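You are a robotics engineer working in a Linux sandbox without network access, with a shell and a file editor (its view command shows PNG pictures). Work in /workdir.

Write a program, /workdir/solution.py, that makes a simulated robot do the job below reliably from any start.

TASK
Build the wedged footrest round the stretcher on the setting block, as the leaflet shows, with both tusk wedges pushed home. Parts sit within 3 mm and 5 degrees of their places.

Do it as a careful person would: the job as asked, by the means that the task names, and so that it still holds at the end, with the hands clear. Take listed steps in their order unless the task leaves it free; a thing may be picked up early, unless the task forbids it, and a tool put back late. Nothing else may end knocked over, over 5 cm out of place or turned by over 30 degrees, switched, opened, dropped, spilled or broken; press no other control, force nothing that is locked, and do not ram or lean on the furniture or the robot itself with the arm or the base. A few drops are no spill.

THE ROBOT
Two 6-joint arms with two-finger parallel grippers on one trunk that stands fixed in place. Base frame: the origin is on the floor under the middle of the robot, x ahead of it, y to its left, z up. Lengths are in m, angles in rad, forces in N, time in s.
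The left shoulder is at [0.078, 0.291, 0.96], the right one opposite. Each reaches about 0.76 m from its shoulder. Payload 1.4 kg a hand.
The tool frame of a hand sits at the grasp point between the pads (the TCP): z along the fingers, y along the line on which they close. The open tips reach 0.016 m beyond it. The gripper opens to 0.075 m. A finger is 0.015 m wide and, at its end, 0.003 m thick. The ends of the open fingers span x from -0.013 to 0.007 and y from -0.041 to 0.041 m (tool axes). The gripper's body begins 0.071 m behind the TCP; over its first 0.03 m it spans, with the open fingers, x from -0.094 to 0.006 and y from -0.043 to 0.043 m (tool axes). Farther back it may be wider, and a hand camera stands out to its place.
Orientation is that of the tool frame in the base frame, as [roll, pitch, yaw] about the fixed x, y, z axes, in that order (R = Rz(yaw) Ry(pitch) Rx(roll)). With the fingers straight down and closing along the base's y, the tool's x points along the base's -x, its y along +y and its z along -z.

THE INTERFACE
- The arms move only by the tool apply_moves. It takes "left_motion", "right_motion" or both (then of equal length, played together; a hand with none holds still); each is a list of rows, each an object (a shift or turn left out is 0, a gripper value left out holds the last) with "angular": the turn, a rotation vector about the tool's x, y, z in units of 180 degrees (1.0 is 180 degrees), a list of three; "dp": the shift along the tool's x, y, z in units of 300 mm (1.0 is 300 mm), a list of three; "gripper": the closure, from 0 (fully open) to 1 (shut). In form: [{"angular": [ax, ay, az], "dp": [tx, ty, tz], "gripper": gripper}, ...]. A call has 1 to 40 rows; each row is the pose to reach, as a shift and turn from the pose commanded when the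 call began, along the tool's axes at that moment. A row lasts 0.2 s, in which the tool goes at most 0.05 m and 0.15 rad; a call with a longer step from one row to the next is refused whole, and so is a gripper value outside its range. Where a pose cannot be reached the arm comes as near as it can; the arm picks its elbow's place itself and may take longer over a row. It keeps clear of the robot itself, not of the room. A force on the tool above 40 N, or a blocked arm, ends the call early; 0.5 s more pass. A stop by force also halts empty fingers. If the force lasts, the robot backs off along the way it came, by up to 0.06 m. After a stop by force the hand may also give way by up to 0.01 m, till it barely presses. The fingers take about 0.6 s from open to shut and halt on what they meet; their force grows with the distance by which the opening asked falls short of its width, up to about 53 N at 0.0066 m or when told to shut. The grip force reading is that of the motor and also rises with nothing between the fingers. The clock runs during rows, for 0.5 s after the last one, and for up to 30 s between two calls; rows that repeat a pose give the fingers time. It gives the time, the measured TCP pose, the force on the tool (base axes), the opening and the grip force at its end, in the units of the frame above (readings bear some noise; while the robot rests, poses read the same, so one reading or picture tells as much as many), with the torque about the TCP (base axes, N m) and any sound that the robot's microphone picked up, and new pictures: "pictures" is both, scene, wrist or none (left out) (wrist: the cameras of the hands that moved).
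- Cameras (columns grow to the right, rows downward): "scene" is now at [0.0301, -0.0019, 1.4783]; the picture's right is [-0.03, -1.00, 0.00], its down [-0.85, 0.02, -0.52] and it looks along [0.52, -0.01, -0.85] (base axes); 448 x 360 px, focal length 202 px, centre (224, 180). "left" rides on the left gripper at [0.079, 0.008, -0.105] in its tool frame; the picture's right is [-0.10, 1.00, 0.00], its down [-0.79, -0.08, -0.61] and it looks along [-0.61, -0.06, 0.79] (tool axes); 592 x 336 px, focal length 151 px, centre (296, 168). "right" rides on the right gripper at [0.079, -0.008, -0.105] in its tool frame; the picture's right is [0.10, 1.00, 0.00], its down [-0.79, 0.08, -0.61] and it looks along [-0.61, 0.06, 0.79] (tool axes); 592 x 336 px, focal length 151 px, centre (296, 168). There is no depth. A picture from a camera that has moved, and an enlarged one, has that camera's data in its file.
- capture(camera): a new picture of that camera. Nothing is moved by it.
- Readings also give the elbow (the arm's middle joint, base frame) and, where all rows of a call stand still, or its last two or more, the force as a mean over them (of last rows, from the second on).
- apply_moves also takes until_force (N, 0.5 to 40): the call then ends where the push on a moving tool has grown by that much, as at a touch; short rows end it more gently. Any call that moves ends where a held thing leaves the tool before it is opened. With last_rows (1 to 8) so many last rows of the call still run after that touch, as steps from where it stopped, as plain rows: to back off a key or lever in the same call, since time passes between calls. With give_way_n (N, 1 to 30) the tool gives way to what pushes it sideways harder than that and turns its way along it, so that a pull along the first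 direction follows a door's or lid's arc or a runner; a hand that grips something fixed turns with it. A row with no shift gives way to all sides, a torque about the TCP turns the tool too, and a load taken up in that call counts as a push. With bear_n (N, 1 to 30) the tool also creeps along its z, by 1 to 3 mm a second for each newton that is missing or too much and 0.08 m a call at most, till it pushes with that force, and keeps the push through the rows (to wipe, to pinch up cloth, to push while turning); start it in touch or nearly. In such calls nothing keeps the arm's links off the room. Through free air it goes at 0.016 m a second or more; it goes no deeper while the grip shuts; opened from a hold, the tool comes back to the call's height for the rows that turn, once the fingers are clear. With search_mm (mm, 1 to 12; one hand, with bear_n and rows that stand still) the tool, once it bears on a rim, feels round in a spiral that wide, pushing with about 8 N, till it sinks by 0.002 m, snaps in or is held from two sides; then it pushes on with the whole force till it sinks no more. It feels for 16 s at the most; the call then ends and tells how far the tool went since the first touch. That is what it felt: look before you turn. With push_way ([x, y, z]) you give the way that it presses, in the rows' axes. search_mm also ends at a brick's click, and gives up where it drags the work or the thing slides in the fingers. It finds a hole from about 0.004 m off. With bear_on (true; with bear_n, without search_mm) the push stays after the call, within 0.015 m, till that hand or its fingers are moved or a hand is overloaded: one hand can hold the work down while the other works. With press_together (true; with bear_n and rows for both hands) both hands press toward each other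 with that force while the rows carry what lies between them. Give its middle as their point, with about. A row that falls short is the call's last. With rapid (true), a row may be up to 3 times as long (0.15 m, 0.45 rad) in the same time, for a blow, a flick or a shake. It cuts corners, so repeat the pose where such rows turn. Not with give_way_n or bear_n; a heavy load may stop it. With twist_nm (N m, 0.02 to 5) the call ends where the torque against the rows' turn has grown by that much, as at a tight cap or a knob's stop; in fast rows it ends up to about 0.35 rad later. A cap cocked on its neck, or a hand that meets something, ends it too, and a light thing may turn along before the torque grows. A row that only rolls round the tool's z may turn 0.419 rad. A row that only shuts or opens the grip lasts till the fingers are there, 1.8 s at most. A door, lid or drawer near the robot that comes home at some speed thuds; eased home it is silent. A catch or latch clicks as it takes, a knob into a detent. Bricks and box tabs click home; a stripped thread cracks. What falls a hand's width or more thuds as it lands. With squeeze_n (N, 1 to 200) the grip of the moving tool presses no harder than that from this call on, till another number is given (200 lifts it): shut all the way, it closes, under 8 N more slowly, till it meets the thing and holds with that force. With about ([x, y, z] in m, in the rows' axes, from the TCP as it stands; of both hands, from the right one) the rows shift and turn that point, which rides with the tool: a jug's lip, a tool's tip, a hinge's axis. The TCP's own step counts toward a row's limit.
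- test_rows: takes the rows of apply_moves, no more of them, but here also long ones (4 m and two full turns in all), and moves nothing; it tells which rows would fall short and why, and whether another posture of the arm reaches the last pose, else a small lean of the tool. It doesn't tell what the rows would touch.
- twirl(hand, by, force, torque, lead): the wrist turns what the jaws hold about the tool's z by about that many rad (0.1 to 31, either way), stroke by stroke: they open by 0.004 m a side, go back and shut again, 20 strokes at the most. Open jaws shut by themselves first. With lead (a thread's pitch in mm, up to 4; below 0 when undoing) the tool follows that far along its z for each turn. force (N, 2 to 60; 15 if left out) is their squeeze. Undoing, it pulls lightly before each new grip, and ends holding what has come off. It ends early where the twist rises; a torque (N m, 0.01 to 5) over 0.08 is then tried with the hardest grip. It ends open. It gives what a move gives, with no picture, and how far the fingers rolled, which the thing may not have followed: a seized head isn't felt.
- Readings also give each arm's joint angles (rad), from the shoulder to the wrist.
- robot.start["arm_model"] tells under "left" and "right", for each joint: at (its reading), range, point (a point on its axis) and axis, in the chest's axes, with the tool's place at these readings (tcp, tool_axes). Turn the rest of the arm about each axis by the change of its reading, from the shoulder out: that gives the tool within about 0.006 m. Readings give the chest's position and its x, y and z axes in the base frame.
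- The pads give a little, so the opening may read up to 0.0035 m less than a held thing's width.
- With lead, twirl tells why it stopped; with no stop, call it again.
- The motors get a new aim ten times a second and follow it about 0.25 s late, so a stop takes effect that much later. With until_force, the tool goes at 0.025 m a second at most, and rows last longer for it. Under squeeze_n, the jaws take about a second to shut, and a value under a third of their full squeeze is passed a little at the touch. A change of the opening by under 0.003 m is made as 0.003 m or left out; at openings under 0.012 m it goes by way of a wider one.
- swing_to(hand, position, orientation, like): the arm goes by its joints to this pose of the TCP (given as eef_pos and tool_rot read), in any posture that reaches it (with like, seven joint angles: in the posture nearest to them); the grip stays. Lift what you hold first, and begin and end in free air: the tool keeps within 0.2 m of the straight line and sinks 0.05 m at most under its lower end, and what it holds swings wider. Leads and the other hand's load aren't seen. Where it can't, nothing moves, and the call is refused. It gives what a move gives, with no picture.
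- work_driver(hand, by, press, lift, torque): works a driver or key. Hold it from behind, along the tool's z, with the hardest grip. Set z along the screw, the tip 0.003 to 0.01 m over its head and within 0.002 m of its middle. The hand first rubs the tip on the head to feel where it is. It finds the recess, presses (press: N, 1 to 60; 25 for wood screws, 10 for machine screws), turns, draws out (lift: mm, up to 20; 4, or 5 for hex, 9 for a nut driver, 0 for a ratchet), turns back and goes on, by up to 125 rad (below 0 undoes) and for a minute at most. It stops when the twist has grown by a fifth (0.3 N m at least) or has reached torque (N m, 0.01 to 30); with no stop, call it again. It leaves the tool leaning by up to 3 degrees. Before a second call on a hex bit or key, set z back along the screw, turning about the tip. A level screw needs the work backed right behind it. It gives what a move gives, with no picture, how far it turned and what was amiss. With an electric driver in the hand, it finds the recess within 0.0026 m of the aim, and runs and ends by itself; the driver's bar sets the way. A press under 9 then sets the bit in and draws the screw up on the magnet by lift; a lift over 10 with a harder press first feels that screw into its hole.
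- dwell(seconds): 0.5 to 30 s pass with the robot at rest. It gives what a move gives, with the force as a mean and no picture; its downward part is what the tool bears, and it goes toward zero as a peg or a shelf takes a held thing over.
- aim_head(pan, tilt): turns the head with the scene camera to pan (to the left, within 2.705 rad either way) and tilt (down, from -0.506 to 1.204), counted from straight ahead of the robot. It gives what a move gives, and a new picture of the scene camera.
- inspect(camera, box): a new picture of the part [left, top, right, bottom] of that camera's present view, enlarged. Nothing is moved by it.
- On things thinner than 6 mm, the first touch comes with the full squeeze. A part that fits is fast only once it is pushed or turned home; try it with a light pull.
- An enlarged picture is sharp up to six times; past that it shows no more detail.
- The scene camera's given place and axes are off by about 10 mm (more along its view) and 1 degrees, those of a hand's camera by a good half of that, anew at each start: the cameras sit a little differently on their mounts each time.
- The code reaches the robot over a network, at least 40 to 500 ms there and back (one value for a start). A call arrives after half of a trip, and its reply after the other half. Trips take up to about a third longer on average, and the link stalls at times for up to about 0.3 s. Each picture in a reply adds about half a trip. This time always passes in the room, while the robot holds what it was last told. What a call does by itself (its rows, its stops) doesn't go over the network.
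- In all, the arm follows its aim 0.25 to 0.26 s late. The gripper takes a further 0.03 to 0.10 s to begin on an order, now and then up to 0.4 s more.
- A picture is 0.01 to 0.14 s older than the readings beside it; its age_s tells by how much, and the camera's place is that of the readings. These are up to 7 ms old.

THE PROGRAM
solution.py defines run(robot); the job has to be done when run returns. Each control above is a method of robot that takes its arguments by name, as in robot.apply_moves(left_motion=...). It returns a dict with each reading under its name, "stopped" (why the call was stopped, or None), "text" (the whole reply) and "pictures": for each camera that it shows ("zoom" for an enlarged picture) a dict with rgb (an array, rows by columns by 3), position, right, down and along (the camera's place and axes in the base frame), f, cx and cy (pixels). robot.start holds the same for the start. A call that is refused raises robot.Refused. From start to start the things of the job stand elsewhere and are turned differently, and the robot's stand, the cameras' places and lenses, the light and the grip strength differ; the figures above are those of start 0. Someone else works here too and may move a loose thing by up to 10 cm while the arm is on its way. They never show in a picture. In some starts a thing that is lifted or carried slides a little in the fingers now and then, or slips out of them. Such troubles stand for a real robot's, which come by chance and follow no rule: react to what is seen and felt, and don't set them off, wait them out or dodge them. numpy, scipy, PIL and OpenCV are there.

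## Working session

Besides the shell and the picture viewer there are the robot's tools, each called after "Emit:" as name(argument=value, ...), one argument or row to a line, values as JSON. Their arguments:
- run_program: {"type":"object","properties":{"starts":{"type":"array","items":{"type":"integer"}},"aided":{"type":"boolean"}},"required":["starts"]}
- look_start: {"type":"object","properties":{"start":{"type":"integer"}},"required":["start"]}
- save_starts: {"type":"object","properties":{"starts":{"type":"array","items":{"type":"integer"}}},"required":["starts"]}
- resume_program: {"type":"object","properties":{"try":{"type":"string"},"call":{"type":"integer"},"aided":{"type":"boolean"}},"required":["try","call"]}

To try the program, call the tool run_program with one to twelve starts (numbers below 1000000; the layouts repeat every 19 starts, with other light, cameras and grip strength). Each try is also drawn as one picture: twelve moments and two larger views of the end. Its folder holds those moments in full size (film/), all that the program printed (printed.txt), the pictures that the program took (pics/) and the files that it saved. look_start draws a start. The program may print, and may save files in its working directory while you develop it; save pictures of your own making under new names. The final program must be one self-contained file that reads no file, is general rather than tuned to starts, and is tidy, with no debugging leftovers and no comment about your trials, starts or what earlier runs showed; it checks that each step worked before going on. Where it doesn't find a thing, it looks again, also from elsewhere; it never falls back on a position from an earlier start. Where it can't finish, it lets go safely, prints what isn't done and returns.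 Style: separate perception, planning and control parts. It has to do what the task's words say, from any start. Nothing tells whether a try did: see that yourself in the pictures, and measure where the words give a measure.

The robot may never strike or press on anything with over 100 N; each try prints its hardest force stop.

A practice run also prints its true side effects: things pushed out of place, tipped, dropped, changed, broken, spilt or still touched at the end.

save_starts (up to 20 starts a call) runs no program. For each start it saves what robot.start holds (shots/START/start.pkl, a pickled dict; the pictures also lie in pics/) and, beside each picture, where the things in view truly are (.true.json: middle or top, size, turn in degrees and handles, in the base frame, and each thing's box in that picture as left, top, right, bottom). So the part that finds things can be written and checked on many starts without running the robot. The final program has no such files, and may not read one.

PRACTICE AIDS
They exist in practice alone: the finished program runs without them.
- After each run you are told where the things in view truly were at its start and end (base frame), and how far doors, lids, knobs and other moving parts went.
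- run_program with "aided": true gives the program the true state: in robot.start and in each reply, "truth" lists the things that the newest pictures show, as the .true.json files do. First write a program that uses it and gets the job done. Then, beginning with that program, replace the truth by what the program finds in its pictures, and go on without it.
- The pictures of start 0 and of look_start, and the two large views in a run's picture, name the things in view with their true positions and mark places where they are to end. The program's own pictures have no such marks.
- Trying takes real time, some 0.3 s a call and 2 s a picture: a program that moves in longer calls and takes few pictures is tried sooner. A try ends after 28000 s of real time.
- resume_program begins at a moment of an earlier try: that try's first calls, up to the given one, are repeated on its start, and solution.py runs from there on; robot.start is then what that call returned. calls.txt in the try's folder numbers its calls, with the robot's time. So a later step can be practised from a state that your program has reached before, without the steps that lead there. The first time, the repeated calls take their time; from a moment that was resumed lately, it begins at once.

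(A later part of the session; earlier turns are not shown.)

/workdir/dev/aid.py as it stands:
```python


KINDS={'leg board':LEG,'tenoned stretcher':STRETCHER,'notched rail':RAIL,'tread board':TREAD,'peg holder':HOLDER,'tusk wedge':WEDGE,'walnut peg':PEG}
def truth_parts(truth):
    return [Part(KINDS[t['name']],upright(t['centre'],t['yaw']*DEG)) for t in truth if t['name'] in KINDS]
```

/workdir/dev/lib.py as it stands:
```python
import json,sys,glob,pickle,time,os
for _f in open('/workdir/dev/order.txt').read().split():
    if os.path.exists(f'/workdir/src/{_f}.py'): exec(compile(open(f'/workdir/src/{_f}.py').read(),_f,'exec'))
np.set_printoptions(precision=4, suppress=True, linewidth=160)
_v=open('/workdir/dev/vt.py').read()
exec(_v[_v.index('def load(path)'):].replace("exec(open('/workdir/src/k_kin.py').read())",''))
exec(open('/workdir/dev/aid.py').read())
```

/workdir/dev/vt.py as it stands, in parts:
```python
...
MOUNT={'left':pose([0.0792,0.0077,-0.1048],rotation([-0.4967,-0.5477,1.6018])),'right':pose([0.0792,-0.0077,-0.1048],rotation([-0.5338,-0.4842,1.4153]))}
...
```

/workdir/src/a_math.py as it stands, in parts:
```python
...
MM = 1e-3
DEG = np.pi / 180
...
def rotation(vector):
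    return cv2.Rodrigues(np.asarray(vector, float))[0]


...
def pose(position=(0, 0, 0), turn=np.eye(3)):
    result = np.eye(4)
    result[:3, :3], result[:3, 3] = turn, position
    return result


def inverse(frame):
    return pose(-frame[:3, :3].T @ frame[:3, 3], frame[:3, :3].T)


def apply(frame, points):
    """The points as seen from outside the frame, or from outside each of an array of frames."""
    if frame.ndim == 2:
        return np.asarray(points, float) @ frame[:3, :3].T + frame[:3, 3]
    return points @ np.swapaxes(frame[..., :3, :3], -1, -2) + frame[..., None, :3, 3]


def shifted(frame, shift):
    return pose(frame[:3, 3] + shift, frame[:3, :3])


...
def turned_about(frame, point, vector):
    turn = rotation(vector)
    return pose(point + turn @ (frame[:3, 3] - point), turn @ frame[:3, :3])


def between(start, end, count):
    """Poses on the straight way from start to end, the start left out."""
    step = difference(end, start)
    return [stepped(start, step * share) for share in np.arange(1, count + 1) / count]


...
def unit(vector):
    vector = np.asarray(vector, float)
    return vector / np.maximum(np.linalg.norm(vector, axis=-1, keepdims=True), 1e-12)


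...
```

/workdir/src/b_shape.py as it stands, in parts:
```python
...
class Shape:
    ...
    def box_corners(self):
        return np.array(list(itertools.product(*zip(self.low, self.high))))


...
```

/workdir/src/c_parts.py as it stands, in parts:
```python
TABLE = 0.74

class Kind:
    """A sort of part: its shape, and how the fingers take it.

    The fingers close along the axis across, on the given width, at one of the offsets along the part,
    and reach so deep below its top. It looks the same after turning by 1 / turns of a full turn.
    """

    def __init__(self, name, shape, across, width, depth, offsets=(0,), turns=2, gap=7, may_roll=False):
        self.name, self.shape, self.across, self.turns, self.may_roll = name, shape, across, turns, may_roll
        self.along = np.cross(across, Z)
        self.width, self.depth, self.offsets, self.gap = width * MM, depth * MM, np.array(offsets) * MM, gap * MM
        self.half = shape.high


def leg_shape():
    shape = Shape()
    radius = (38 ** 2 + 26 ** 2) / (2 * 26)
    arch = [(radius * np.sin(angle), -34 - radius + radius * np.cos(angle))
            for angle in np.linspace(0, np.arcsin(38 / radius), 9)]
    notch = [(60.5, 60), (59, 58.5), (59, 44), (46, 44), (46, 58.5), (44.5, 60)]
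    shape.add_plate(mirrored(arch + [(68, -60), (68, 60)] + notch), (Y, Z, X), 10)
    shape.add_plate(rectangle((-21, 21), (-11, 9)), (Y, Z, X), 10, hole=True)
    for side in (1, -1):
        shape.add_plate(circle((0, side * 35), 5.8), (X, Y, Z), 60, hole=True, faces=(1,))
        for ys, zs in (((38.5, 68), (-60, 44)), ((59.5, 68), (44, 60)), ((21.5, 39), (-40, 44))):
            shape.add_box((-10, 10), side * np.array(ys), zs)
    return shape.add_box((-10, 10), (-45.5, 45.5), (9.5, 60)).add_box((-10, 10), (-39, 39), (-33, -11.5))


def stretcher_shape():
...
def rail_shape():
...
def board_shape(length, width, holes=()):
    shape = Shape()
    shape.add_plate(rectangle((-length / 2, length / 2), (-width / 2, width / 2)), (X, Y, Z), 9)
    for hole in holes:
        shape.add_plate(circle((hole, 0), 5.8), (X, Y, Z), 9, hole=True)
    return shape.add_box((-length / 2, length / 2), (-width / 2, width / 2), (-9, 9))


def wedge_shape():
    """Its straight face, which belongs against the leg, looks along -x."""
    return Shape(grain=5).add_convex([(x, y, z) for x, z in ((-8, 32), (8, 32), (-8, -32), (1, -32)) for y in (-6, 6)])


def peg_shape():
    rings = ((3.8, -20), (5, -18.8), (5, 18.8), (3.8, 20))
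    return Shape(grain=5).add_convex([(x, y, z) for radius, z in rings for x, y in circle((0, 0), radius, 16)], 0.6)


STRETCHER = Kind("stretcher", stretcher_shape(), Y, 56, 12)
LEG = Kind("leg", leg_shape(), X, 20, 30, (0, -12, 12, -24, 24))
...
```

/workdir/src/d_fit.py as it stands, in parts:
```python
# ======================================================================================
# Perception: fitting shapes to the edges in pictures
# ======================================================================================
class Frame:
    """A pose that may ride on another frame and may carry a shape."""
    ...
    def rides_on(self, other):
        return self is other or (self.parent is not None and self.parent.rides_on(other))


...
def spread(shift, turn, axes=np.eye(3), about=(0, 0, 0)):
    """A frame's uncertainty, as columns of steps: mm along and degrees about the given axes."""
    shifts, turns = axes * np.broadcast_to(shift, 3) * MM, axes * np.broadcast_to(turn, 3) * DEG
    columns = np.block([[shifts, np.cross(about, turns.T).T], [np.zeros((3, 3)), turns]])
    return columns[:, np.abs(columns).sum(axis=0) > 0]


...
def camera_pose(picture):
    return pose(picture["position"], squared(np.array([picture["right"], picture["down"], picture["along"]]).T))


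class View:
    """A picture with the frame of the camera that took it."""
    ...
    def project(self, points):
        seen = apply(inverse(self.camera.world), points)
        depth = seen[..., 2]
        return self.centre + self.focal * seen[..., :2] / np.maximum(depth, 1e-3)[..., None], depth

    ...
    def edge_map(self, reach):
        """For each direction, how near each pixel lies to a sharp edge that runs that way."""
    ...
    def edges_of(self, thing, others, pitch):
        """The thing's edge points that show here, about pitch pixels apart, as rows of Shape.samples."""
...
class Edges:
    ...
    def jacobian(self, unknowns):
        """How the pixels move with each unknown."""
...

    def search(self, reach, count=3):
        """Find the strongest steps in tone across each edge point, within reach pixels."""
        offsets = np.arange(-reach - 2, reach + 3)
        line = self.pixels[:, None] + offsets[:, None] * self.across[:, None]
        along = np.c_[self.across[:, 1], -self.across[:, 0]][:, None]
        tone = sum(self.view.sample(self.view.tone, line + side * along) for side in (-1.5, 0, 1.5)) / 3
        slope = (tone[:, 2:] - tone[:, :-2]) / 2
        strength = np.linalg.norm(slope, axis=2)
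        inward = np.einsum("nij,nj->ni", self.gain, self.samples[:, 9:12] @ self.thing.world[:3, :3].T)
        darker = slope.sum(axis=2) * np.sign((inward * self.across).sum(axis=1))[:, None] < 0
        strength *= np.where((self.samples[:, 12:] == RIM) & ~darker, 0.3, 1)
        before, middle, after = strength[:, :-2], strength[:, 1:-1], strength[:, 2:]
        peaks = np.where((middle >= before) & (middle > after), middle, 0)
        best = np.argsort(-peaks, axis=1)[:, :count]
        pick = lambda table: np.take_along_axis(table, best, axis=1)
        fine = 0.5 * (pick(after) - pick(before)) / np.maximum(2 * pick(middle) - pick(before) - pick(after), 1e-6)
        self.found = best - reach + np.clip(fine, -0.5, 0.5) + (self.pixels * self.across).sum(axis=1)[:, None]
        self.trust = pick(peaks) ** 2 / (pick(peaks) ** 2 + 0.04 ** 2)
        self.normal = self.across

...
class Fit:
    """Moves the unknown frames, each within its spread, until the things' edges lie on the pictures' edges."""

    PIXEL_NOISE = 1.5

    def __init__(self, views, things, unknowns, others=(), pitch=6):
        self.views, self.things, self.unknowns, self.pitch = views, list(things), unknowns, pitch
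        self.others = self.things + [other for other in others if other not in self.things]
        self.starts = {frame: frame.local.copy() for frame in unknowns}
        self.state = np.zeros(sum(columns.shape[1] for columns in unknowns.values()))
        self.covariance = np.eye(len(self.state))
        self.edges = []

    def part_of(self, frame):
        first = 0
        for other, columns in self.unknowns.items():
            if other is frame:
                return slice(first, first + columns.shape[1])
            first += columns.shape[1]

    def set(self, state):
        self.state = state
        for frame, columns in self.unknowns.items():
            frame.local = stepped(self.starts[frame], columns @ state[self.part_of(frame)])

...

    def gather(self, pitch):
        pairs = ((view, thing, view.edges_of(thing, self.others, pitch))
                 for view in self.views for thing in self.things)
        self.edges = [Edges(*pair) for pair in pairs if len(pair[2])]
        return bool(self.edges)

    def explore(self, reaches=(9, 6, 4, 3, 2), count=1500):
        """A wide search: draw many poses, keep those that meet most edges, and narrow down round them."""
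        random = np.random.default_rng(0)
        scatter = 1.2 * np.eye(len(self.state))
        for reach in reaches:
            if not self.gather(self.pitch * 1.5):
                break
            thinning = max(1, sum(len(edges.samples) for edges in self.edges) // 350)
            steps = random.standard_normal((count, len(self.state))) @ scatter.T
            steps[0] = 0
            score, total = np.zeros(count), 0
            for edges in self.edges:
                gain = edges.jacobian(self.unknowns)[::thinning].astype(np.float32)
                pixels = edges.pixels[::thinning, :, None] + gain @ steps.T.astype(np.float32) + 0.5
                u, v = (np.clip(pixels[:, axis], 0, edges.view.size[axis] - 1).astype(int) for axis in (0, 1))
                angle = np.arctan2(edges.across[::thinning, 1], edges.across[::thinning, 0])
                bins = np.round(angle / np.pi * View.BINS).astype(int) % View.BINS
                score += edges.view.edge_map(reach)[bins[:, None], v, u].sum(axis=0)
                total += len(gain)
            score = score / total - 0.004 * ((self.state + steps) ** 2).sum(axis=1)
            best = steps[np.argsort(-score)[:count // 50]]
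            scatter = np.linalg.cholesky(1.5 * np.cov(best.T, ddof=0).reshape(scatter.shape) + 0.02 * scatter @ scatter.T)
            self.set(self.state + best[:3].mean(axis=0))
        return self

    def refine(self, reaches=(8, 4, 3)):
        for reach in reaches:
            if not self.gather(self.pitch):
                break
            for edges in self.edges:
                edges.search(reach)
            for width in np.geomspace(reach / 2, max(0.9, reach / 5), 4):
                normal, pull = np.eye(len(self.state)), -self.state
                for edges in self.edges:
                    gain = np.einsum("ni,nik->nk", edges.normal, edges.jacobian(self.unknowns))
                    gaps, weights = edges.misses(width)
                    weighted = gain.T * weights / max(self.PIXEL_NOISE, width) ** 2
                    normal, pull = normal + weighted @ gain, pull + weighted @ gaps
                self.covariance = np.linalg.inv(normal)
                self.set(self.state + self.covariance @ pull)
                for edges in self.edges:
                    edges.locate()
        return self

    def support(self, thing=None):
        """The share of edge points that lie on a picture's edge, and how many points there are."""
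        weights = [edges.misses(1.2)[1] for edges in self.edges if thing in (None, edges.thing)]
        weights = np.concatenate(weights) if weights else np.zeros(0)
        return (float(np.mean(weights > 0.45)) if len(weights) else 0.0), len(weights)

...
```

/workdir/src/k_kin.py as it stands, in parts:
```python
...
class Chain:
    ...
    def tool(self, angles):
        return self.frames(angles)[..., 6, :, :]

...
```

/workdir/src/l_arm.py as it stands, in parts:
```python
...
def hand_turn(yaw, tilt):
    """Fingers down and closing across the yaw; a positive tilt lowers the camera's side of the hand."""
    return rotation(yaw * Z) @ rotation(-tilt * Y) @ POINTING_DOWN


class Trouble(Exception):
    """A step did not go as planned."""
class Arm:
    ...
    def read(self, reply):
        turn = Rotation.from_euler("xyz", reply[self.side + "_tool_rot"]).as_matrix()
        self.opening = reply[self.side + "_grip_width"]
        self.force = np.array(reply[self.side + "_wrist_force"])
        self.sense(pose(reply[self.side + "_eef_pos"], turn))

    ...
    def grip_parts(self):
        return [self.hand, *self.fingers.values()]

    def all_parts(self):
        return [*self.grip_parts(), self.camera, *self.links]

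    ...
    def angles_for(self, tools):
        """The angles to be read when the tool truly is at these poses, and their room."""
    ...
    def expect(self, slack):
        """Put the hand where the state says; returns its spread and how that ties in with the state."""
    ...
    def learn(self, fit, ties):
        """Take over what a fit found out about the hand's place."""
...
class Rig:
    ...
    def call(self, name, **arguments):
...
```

```bash
cd /workdir; python3 - <<'E'
import re
s=open('src/c_parts.py').read()
a=s.index('class Kind:'); b=s.index('def leg_shape')
s=s[:a]+'''class Kind:
    """A sort of part: its shape, the turns after which it looks the same, and how the fingers take it.

    They close along the axis across, on the given width, from a gap to either side, with their pads
    at one of the holds. It goes into its seat from above, by the given rise.
    """

    def __init__(self, name, shape, across, width, holds=(), rise=0, turns=2, flips=False, gap=7):
        self.name, self.shape, self.across, self.turns = name, shape, across, turns
        self.width, self.holds, self.rise, self.gap = width * MM, np.array(holds) * MM, rise * MM, gap * MM
        self.opening = self.width + 2 * self.gap
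        self.symmetries = np.array([pose(turn=rotation(2 * np.pi * step / turns * Z) @ rotation(flip * np.pi * X))
                                    for flip in range(1 + flips) for step in range(turns)])


'''+s[b:]
a=s.index('STRETCHER = Kind'); b=s.index('BLOCK = ')
s=s[:a]+'''STRETCHER = Kind("stretcher", stretcher_shape(), Y, 56, [(0, 0, 6)])
LEG = Kind("leg", leg_shape(), X, 20, [(0, y, 38) for y in (0, -12, 12, -24, 24)])
RAIL = Kind("rail", rail_shape(), Y, 12, [(x, 0, 2) for x in (0, -20, 20, -40, 40, -60, 60)], rise=32)
TREAD = Kind("tread", board_shape(280, 58, (-100, 100)), Y, 58, [(x, 0, 3) for x in (0, -20, 20, -40, 40, -60, 60)],
             rise=18, flips=True, gap=5)
HOLDER = Kind("peg holder", board_shape(270, 48), Y, 48, [(x, 0, 3) for x in (0, -44, 44, -88, 88)])
WEDGE = Kind("wedge", wedge_shape(), Y, 12, [(x, 0, 24) for x in (0, 2, 4)], rise=37, turns=1, gap=6)
PEG = Kind("peg", peg_shape(), Y, 10, [(0, 0, 14)], rise=22, turns=24, flips=True, gap=6)
'''+s[b:]
open('src/c_parts.py','w').write(s)

s=open('src/d_fit.py').read()
a=s.index('    def explore(self'); b=s.index('    def refine(self')
s=s[:a]+'''    def explore(self, frames, count=1500):
        """A wide search for these frames: draw many poses, keep those that meet most edges, and narrow down."""
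        random, indices = np.random.default_rng(0), np.arange(len(self.state))
        active = np.concatenate([indices[self.part_of(frame)] for frame in frames])
        unknowns = {frame: self.unknowns[frame] for frame in frames}
        things = [thing for thing in self.things if any(thing.rides_on(frame) != view.camera.rides_on(frame)
                                                        for frame in frames for view in self.views)]
        if not self.gather(self.pitch * 1.5, things):
            return self
        wander = np.median(np.concatenate([np.linalg.norm(edges.jacobian(unknowns), axis=(1, 2))
                                           for edges in self.edges]))
        scatter = 1.2 * np.eye(len(active))
        for reach in (reach for reach in self.REACHES if reach < 1.3 * wander):
            thinning = max(1, sum(len(edges.samples) for edges in self.edges) // 350)
            steps = random.standard_normal((count, len(active))) @ scatter.T
            steps[0] = 0
            scores = np.vstack([edges.scores(unknowns, steps, reach, thinning) for edges in self.edges])
            score = scores.mean(axis=0) - 0.004 * ((self.state[active] + steps) ** 2).sum(axis=1)
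            best = steps[np.argsort(-score)[:count // 50]]
            scatter = np.linalg.cholesky(1.5 * np.atleast_2d(np.cov(best.T)) + 0.02 * scatter @ scatter.T)
            self.set(self.state + np.eye(len(indices))[:, active] @ best[:3].mean(axis=0))
            if not self.gather(self.pitch * 1.5, things):
                break
        return self

'''+s[b:]
s=s.replace('''    def gather(self, pitch):
        pairs = ((view, thing, view.edges_of(thing, self.others, pitch))
                 for view in self.views for thing in self.things)''','''    def gather(self, pitch, things):
        pairs = ((view, thing, view.edges_of(thing, self.others, pitch)) for view in self.views for thing in things)''')
s=s.replace('if not self.gather(self.pitch):','if not self.gather(self.pitch, self.things):')
s=s.replace('''    PIXEL_NOISE = 1.5
''','''    PIXEL_NOISE = 1.5
    REACHES = (32, 24, 16, 12, 9, 6, 4, 3, 2)
''')
s=s.replace('''    def search(self, reach, count=3):''','''    def scores(self, unknowns, steps, reach, thinning):
        """How near the points come to edges of their own direction, after each of the steps."""
        gain = self.jacobian(unknowns)[::thinning].astype(np.float32)
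        pixels = self.pixels[::thinning, :, None] + gain @ steps.T.astype(np.float32) + 0.5
        u, v = (np.clip(pixels[:, axis], 0, self.view.size[axis] - 1).astype(int) for axis in (0, 1))
        angle = np.arctan2(self.across[::thinning, 1], self.across[::thinning, 0])
        bins = np.round(angle / np.pi * View.BINS).astype(int) % View.BINS
        return self.view.edge_map(reach)[bins[:, None], v, u]

    def search(self, reach, count=3):''')
open('src/d_fit.py','w').write(s)
E
cat > src/m_eyes.py <<'E'


# ======================================================================================
# Perception: looking at the bench
# ======================================================================================

class Bench:
    """The things on the table, as far as they are known."""

    def __init__(self):
        self.parts, self.fixtures = [], [Frame(np.eye(4), TRUNK)]

    def all(self, kind):
        return [part for part in self.parts if part.kind is kind]

    @property
    def stretcher(self):
        return self.all(STRETCHER)[0]

    def loose(self, kind):
        return [part for part in self.all(kind) if not part.rides_on(self.stretcher)]

    def things(self):
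        return self.parts + self.fixtures


class Eyes:
    """Takes pictures and corrects, by them, where the hands and the parts are thought to be."""

    def __init__(self, rig, bench):
        self.rig, self.bench = rig, bench
        self.samples = rig.robot.start["pictures"]
        self.head = Frame(camera_pose(self.samples["scene"]))

    def enlarge(self, name, centre, zoom):
        """A picture of the named camera, enlarged round a pixel of its whole view."""
        whole = np.array(self.samples[name]["rgb"].shape[1::-1])
        size = np.round(whole / np.clip(zoom, 1, 6))
        corner = np.round(np.clip(np.array(centre) - size / 2, 0, whole - size))
        box = [int(value) for value in (*corner, *(corner + size))]
        return self.rig.call("inspect", camera=name, box=box)["pictures"]["zoom"]

    def view_of(self, arm, points, border=12):
        """A view that holds the points, through the arm's camera or, with no arm, the scene camera."""
        name, camera = ("scene", self.head) if arm is None else (arm.side, arm.camera)
        whole = View(self.samples[name], camera)
        pixels = np.clip(whole.project(points)[0], 0, whole.size)
        zoom = (whole.size / (np.ptp(pixels, axis=0) + 2 * border)).min()
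        picture = self.enlarge(name, (pixels.min(axis=0) + pixels.max(axis=0)) / 2, zoom)
        screens = [frame for other in self.rig.arms
                   for frame in (other.grip_parts() if other is arm else other.all_parts())]
        return View(picture, camera, screens)

    def calibrate(self, arm):
        """Find how the hand's camera sits, from the open and the nearly shut fingers."""
        fingers, unknown = list(arm.fingers.values()), {arm.camera: spread(6, 0.6)}
        wide = View(self.enlarge(arm.side, (296, 200), 2), arm.camera)
        Fit([wide], fingers, unknown).explore([arm.camera]).refine()

    def spread_of(self, part, loose=1.0):
        """How far the part may be from where it is thought to be."""
        if part.parent is None:
            return loose * spread((1.5, 1.5, 0), (0, 0, 0.7 * (part.kind is not PEG)))
        if isinstance(part.parent, Part):
            return loose * spread(0.6, (1.5, 1.5, 0) if part.kind is PEG else 1.5 if part.kind is WEDGE else 0.4)
        shifts, turns = (0.8 * loose, 0.3, 0.8 * loose), (0.6, 1.0 * loose, 0.4 * (part.kind is not PEG))
        return spread(shifts, turns, about=-part.local[:3, 3])

    def look(self, arm, focus, close=(), doubts=None, slack=1.0, scene=False):
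        """Look through the arm's camera at the focus points, then closer at each set of close points.

        doubts tells for some parts how many times looser than usual their places are.
        """
        doubts = doubts or {}
        columns, ties = arm.expect(slack)
        unsure = np.linalg.norm(columns[:3]) > 4 * MM
        views = [self.view_of(arm, focus, 300 if unsure else 25)]
        parts = [part for part in self.bench.parts if part in doubts or len(views[0].edges_of(part, [], 20)) > 2]
        unknowns = {arm.hand: columns, **{part: self.spread_of(part, doubts.get(part, 1)) for part in parts}}
        if scene:
            unknowns[self.head] = spread(2, 0.1)
        fit = Fit(views, parts, unknowns, self.bench.things())
        fit.explore([arm.hand] + [part for part in doubts if part.parent is None])
        for part in doubts:
            if part.parent is not None:
                fit.explore([part])
        fit.refine()
        views += [self.view_of(arm, points) for points in close]
        if scene:
            views.append(self.view_of(None, focus, 6))
        if len(views) > 1:
            fit.refine()
        if scene:
            self.head.local = fit.starts[self.head]
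        arm.learn(fit, ties if slack <= 1 and fit.support()[0] > 0.6 else None)
        return fit
E
cat > src/p_plan.py <<'E'


# ======================================================================================
# Planning: grips and ways
# ======================================================================================

FAR = 40 * MM
PAD = 8 * MM
TRAVEL_HEIGHT = 0.905
LEAST_ROOM = 0.08


def gaps(points, things):
    """About how far each point is from the nearest of the things, up to FAR."""
    flat = points.reshape(-1, 3)
    result = np.full(len(flat), FAR)
    low, high = flat.min(axis=0) - FAR, flat.max(axis=0) + FAR
    for thing in things:
        world = thing.world
        corners = apply(world, thing.shape.box_corners())
        if np.any((corners.min(axis=0) > high) | (corners.max(axis=0) < low)):
            continue
        local = apply(inverse(world), flat)
        near = np.flatnonzero(np.all((local > thing.shape.low - FAR) & (local < thing.shape.high + FAR), axis=1))
        for planes in thing.shape.solids if len(near) else ():
            result[near] = np.minimum(result[near], (local[near] @ planes[:, :3].T + planes[:, 3]).max(axis=1))
    return result.reshape(points.shape[:-1])


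def grips_of(kind):
    """All the tool's poses on a part of this kind, in the part's axes, and how far off the best hold each is."""
    yaw = 0 if kind.across is Y else np.pi / 2
    grips = [pose(hold, hand_turn(yaw + flip, tilt)) @ pose(-PAD * Z) for hold in kind.holds
             for flip in ([0, np.pi] if kind.turns == 1 else [0]) for tilt in np.arange(-90, 91, 10) * DEG]
    grips = np.array(grips)
    return grips, np.linalg.norm((grips @ pose(PAD * Z))[:, :3, 3] - kind.holds[0], axis=1)


def fill_in(corners, stride=12 * MM):
    """The poses along straight ways from corner to corner."""
    poses = list(corners[:1])
    for start, end in zip(corners, corners[1:]):
        poses += between(start, end, int(np.linalg.norm(end[:3, 3] - start[:3, 3]) / stride) + 1)
    return np.array(poses)


class Move:
    """How a part gets to a goal: by which arm and grip, and by which shifts it leaves and, backward, arrives.

    At the goal the part may have to lean by a turn about its long axis, for the arm to reach so far.
    """

    def __init__(self, part, arm, grip, goal, lean, way_out, way_in):
        self.part, self.arm, self.grip, self.goal, self.lean = part, arm, grip, goal, lean
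        self.way_out, self.way_in = way_out, way_in


class Planner:
    def __init__(self, rig, bench):
        self.rig, self.bench = rig, bench

    def hand_gap(self, arm, angles, opening, things):
        """For each set of angles, how much room the arm has beyond a margin that grows away from the fingertips."""
        frames = arm.frames(angles)
        hand = np.vstack([PALM.skin, apply(arm.camera.local, CAMERA.skin),
                          *(shape.skin + sign * opening / 2 * Y for sign, shape in FINGERS.items())])
        links = [apply(frames[:, index], link.shape.skin) for index, link in enumerate(arm.links, 1)]
        points = np.concatenate([apply(frames[:, 6], hand), *links[1:]], axis=1)
        margins = np.full(points.shape[1], 12 * MM)
        margins[:len(hand)] = 1.2 * MM + 0.04 * (16 * MM - hand[:, 2])
        return (np.minimum(gaps(points, things), points[..., 2] - TABLE) - margins).min(axis=1)

    def climb(self, arm, tool, shifts, top=TRAVEL_HEIGHT):
        """The tool's corners through the shifts and then up to the top, drawn in as far as the arm needs."""
        corners = [tool] + [shifted(tool, shift) for shift in shifts]
        inward = unit((arm.chain.base[:3, 3] - tool[:3, 3]) * (1, 1, 0))
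        up = max(top - corners[-1][2, 3], 20 * MM) * Z
        tops = np.array([shifted(corners[-1], up + pull * inward) for pull in np.arange(0, 0.1, 0.01)])
        return corners + [tops[np.argmax(arm.angles_for(tops)[1] > LEAST_ROOM)]]

    def carry_height(self, part, tool):
        """The tool's height at which the part passes over what lies on the table."""
        return max(TRAVEL_HEIGHT, tool[2, 3] + TABLE + 0.095 - apply(part, self.corners)[:, 2].min())

    def is_clear(self, arm, corners, opening, things):
        angles, room = arm.angles_for(fill_in(corners))
        return (room.min() > LEAST_ROOM and self.hand_gap(arm, angles[:1], opening, things)[0] > 0
                and self.hand_gap(arm, angles, opening, things).min() > 0)

    def ways_out(self, part, things):
        """The shifts by which the part can leave its place: straight up, or first aside."""
        load = np.vstack([apply(other.world, other.shape.skin) for other in self.bench.parts if other.rides_on(part)])
        things = [thing for thing in things if not thing.rides_on(part) and thing is not part.parent]
        needed = min(3 * MM, gaps(load, things).min() - 0.5 * MM)
        height = (30 if part.parent is None else 40) * MM * Z
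        asides = [distance * rotation(angle * Z) @ X + 4 * MM * Z
                  for distance in np.arange(15, 100, 15) * MM for angle in np.arange(16) * np.pi / 8]
        ways = []
        for way in [[height]] + [[4 * MM * Z, aside, aside + height] for aside in asides]:
            shifts = fill_in([pose(shift) for shift in (0 * Z, *way, way[-1] + 0.06 * Z)], 8 * MM)[:, :3, 3]
            least = gaps(load + shifts[:, None], things).min(axis=1)
            if least.min() > needed and least[-8:].min() > (needed if len(way) == 1 else 8 * MM):
                ways.append(way)
                if len(way) == 1 or len(ways) == 4:
                    break
        return ways

    def plan(self, part, goal, way_in, arms=None, before=None, after=None, leans=(0,)):
        """The handiest move of the part to the goal pose, among the things before and after; or None."""
        kind, start = part.kind, part.world
        before = self.bench.things() if before is None else before
        after = [thing for thing in (before if after is None else after) if not thing.rides_on(part)]
        ways_out = self.ways_out(part, before)
        grips, off_centre = grips_of(kind)
        same = np.array([[goal @ other @ inverse(own) for other in kind.symmetries] for own in kind.symmetries])
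        leaned = np.array([[turned_about(goal, goal[:3, 3], lean * goal[:3, 0]) @ other for other in kind.symmetries]
                           for lean in leans])
        options = []
        for arm in arms or self.rig.arms:
            takes = start @ kind.symmetries @ grips[:, None]
            gives = leaned.reshape(-1, 4, 4) @ grips[:, None]
            take_costs = self.costs(arm, takes, kind, 30 * MM)
            give_costs = self.costs(arm, gives, kind, way_in[-1][2]) + np.repeat(np.abs(leans), len(kind.symmetries)) * 25
            totals = take_costs.min(axis=1) + give_costs.min(axis=1) + off_centre * 25
            options += [(totals[index], arm, grips[index], takes[index], take_costs[index], gives[index], give_costs[index])
                        for index in np.flatnonzero(np.isfinite(totals))]

        def ranked(costs):
            return [index for index in np.argsort(costs)[:14] if np.isfinite(costs[index])]

        for _, arm, grip, takes, take_costs, gives, give_costs in sorted(options, key=lambda option: option[0]):
            placed = Frame(goal, kind.shape)
            give = next((index for index in ranked(give_costs)
                         if self.is_clear(arm, self.climb(arm, gives[index], way_in), kind.width, after)
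                         and self.is_clear(arm, self.climb(arm, gives[index], [20 * MM * Z]), kind.width + 6 * MM, after)),
                        None)
            for take in ranked(take_costs) if give is not None else ():
                if not self.is_clear(arm, self.climb(arm, takes[take], [30 * MM * Z]), kind.opening, before):
                    continue
                others = [thing for thing in before if not thing.rides_on(part)]
                for way_out in ways_out:
                    if self.is_clear(arm, self.climb(arm, takes[take], way_out), kind.width, others):
                        lean, other = divmod(give, len(kind.symmetries))
                        return Move(part, arm, kind.symmetries[take] @ grip, same[take, other],
                                    leans[lean] * goal[:3, 0], way_out, way_in)
        return None

    def costs(self, arm, tools, kind, rise):
        """How awkward the tool poses are for the arm; infinite where it doesn't reach them."""
        room = np.minimum(arm.angles_for(tools)[1], arm.angles_for(pose(rise * Z) @ tools)[1])
        tilt = np.arctan2(-tools[..., 2, 0], -tools[..., 2, 2])
        costs = np.abs(tilt - 10 * DEG) + 4 * np.maximum(0.4 - room, 0)
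        return np.where((room > LEAST_ROOM) & (np.abs(tilt) < 75 * DEG), costs, np.inf)

    def route(self, arm, tool, opening):
        """Joint angles that lead the arm, with what it holds, to the tool pose."""
        end, room = arm.angles_for(tool)
        if room < 0:
            raise Trouble(f"the {arm.side} arm does not reach that far")
        held = [part for part in self.bench.parts if part.rides_on(arm.hand)]
        things = [thing for thing in self.bench.things() if thing not in held] + self.rig.other(arm).all_parts()
        load = [apply(inverse(arm.hand.world) @ part.world, part.shape.skin[::3]) for part in held]

        def slack(vias):
            corners = [arm.angles, *vias, end]
            angles = np.vstack([np.linspace(a, b, int(np.abs(b - a).max() / 0.06) + 2) for a, b in zip(corners, corners[1:])])
            tools = arm.frames(angles)[:, 6]
            free = self.hand_gap(arm, angles, opening, things)
            for skin in load:
                points = apply(tools, skin)
                free = np.minimum(free, np.minimum(gaps(points, things), points[..., 2] - TABLE).min(axis=1))
            way = np.r_[0, np.cumsum(np.linalg.norm(np.diff(tools[:, :3, 3], axis=0), axis=1))]
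            wanted = np.minimum(np.minimum(free[0] + 0.1 * way, free[-1] + 0.1 * (way[-1] - way)) - 3 * MM, 18 * MM)
            return (free - wanted).min(), (free - min(free[0], free[-1], 3 * MM)).min()

        random, best = np.random.default_rng(0), (-np.inf, None)
        ends = arm.frames(np.array([arm.angles, end]))[:, 6]
        for attempt in range(150):
            vias = []
            if attempt:
                shifts = random.uniform((-0.12, -0.06, 0), (0.03, 0.06, 0.14), (2, 3)) * min(1, 0.3 + attempt / 15)
                vias, room = arm.angles_for(np.array([shifted(*pair) for pair in zip(ends, shifts)]))
                if room.min() < LEAST_ROOM:
                    continue
            spare, least = slack(vias)
            if spare >= 0:
                return [*vias, end]
            if least >= -1 * MM and spare > best[0]:
                best = spare, [*vias, end]
        if best[1] is None:
            raise Trouble(f"no free way for the {arm.side} arm")
        return best[1]
E
cat > dev/t16.py <<'E'
exec(open('/workdir/dev/lib.py').read())
class Fake:
    def __init__(s,st): s.start=st
def layout(s):
    t=json.load(open(f'/workdir/shots/{s}/pics/000_scene.true.json'))['things']
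    for h in MOUNT:
        for x in json.load(open(f'/workdir/shots/{s}/pics/000_{h}.true.json'))['things']:
            if not any(x['centre']==y['centre'] for y in t): t.append(x)
    return t
if __name__=='__main__':
  for s in range(19):
    t=layout(s); f=lambda n:' '.join(f"({x['centre'][0]*1e3:.0f},{x['centre'][1]*1e3:.0f},{x['yaw']:.0f})" for x in t if x['name']==n)
    print(s,'S',f('tenoned stretcher'),'L',f('leg board'),'R',f('notched rail'),'T',f('tread board'),'H',f('peg holder'),'W',f('tusk wedge'))
E
python3 dev/t16.py
```

```text
0 S (551,0,-90) L (512,180,-86) (600,-232,-74) R (507,-302,4) (499,-423,148) T (503,277,-5) (491,414,-4) H (412,-80,-81) W (395,27,-81) (430,-194,-81)
1 S (451,50,-90) L (429,239,-106) (473,-190,-69) R (359,-359,162) (344,-264,8) T (410,337,-3) (375,437,8) H (329,-63,-95) W (338,46,-95) (320,-177,-95)
2 S (401,100,-90) L (296,305,-84) (448,-79,-99) R (343,-167,8) (477,-232,-1) T (315,370,-1) (399,516,4) H (298,92,-78) W (276,199,-78) (321,-20,-78)
3 S (551,-150,-90) L (567,29,-94) (563,-381,-80) R (389,-435,59) (609,-158,101) T (481,113,-5) (500,250,6) H (407,-84,-82) W (391,24,-82) (424,-198,-82)
4 S (501,100,-90) L (439,296,-100) (605,-113,-61) R (437,-225,165) (463,-335,-173) T (421,393,-8) (437,497,179) H (382,103,-99) W (399,211,-99) (364,-10,-99)
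5 S (451,50,-90) L (420,233,-88) (427,-135,-79) R (373,-253,11) (397,-389,-169) T (490,319,-5) (525,435,9) H (287,-19,-77) W (262,87,-77) (313,-131,-77)
6 S (401,-50,-90) L (387,146,-89) (406,-252,-87) R (402,-345,17) (413,-469,-177) T (338,206,2) (347,351,7) H (275,-13,-122) W (333,79,-122) (215,-111,-122)
7 S (501,0,-90) L (452,230,-98) (555,-211,-98) R (446,-275,0) (519,-409,47) T (416,344,20) (528,112,5) H  W (382,-4,-101) (338,-223,-101)
8 S (501,0,-90) L (443,186,-100) (466,-184,-91) R (418,-244,9) (626,-427,86) T (423,255,0) (414,345,-5) H (328,-52,-88) W (324,57,-88) (333,-166,-88)
9 S (451,-100,-90) L (534,109,-105) (497,-280,-98) R (378,-371,-12) (423,-528,21) T (403,190,0) (475,292,-11) H (311,-97,-64) W (262,1,-64) (362,-200,-64)
10 S (451,0,-90) L (445,198,-90) (496,-204,-94) R (349,-309,-9) (527,-419,160) T (377,279,-2) (443,405,-11) H (334,25,-118) W (384,122,-118) (281,-77,-118)
11 S (501,50,-90) L (371,199,-88) (410,-175,-62) R (514,-402,20) (409,-276,175) T (467,332,-10) (515,433,179) H (383,37,-91) W (385,146,-91) (381,-78,-91)
12 S (551,0,-90) L (654,176,-86) (555,-235,-52) R (465,-28,-91) (479,-382,-153) T (491,293,0) (563,370,0) H (383,65,-93) W (389,174,-93) (377,-49,-93)
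13 S (501,50,-90) L (423,247,-76) (555,-164,-74) R (415,-243,-8) (495,-322,180) T (446,322,0) (453,441,-9) H (372,35,-70) W (335,138,-70) (412,-73,-70)
14 S (551,-50,-90) L (599,147,-84) (508,-287,-57) R (454,12,95) (509,-391,1) T (449,229,3) (484,320,-5) H (345,-44,-91) W (348,65,-91) (342,-159,-91)
15 S (451,-50,-90) L (519,177,-89) (464,-257,-84) R (350,-447,-18) (431,-331,-12) T (381,265,-175) (436,366,-5) H (330,-102,-91) W (332,7,-91) (328,-217,-91)
16 S (451,-100,-90) L (453,77,-96) (338,-304,-73) R (474,-415,-2) (406,-225,12) T (377,181,-2) (378,268,-2) H (331,-9,-85) W (322,99,-85) (341,-124,-85)
17 S (551,100,-90) L (553,275,-85) (618,-77,-98) R (536,-221,180) (500,-364,11) T (532,389,15) (505,529,-5) H (354,167,-94) W (361,276,-94) (347,52,-94)
18 S (401,0,-90) L (513,176,-95) (466,-206,-54) R (381,-307,6) (329,-365,176) T (398,266,3) (322,363,175) H (221,-117,-87) W (216,-8,-87) (227,-232,-87)
```

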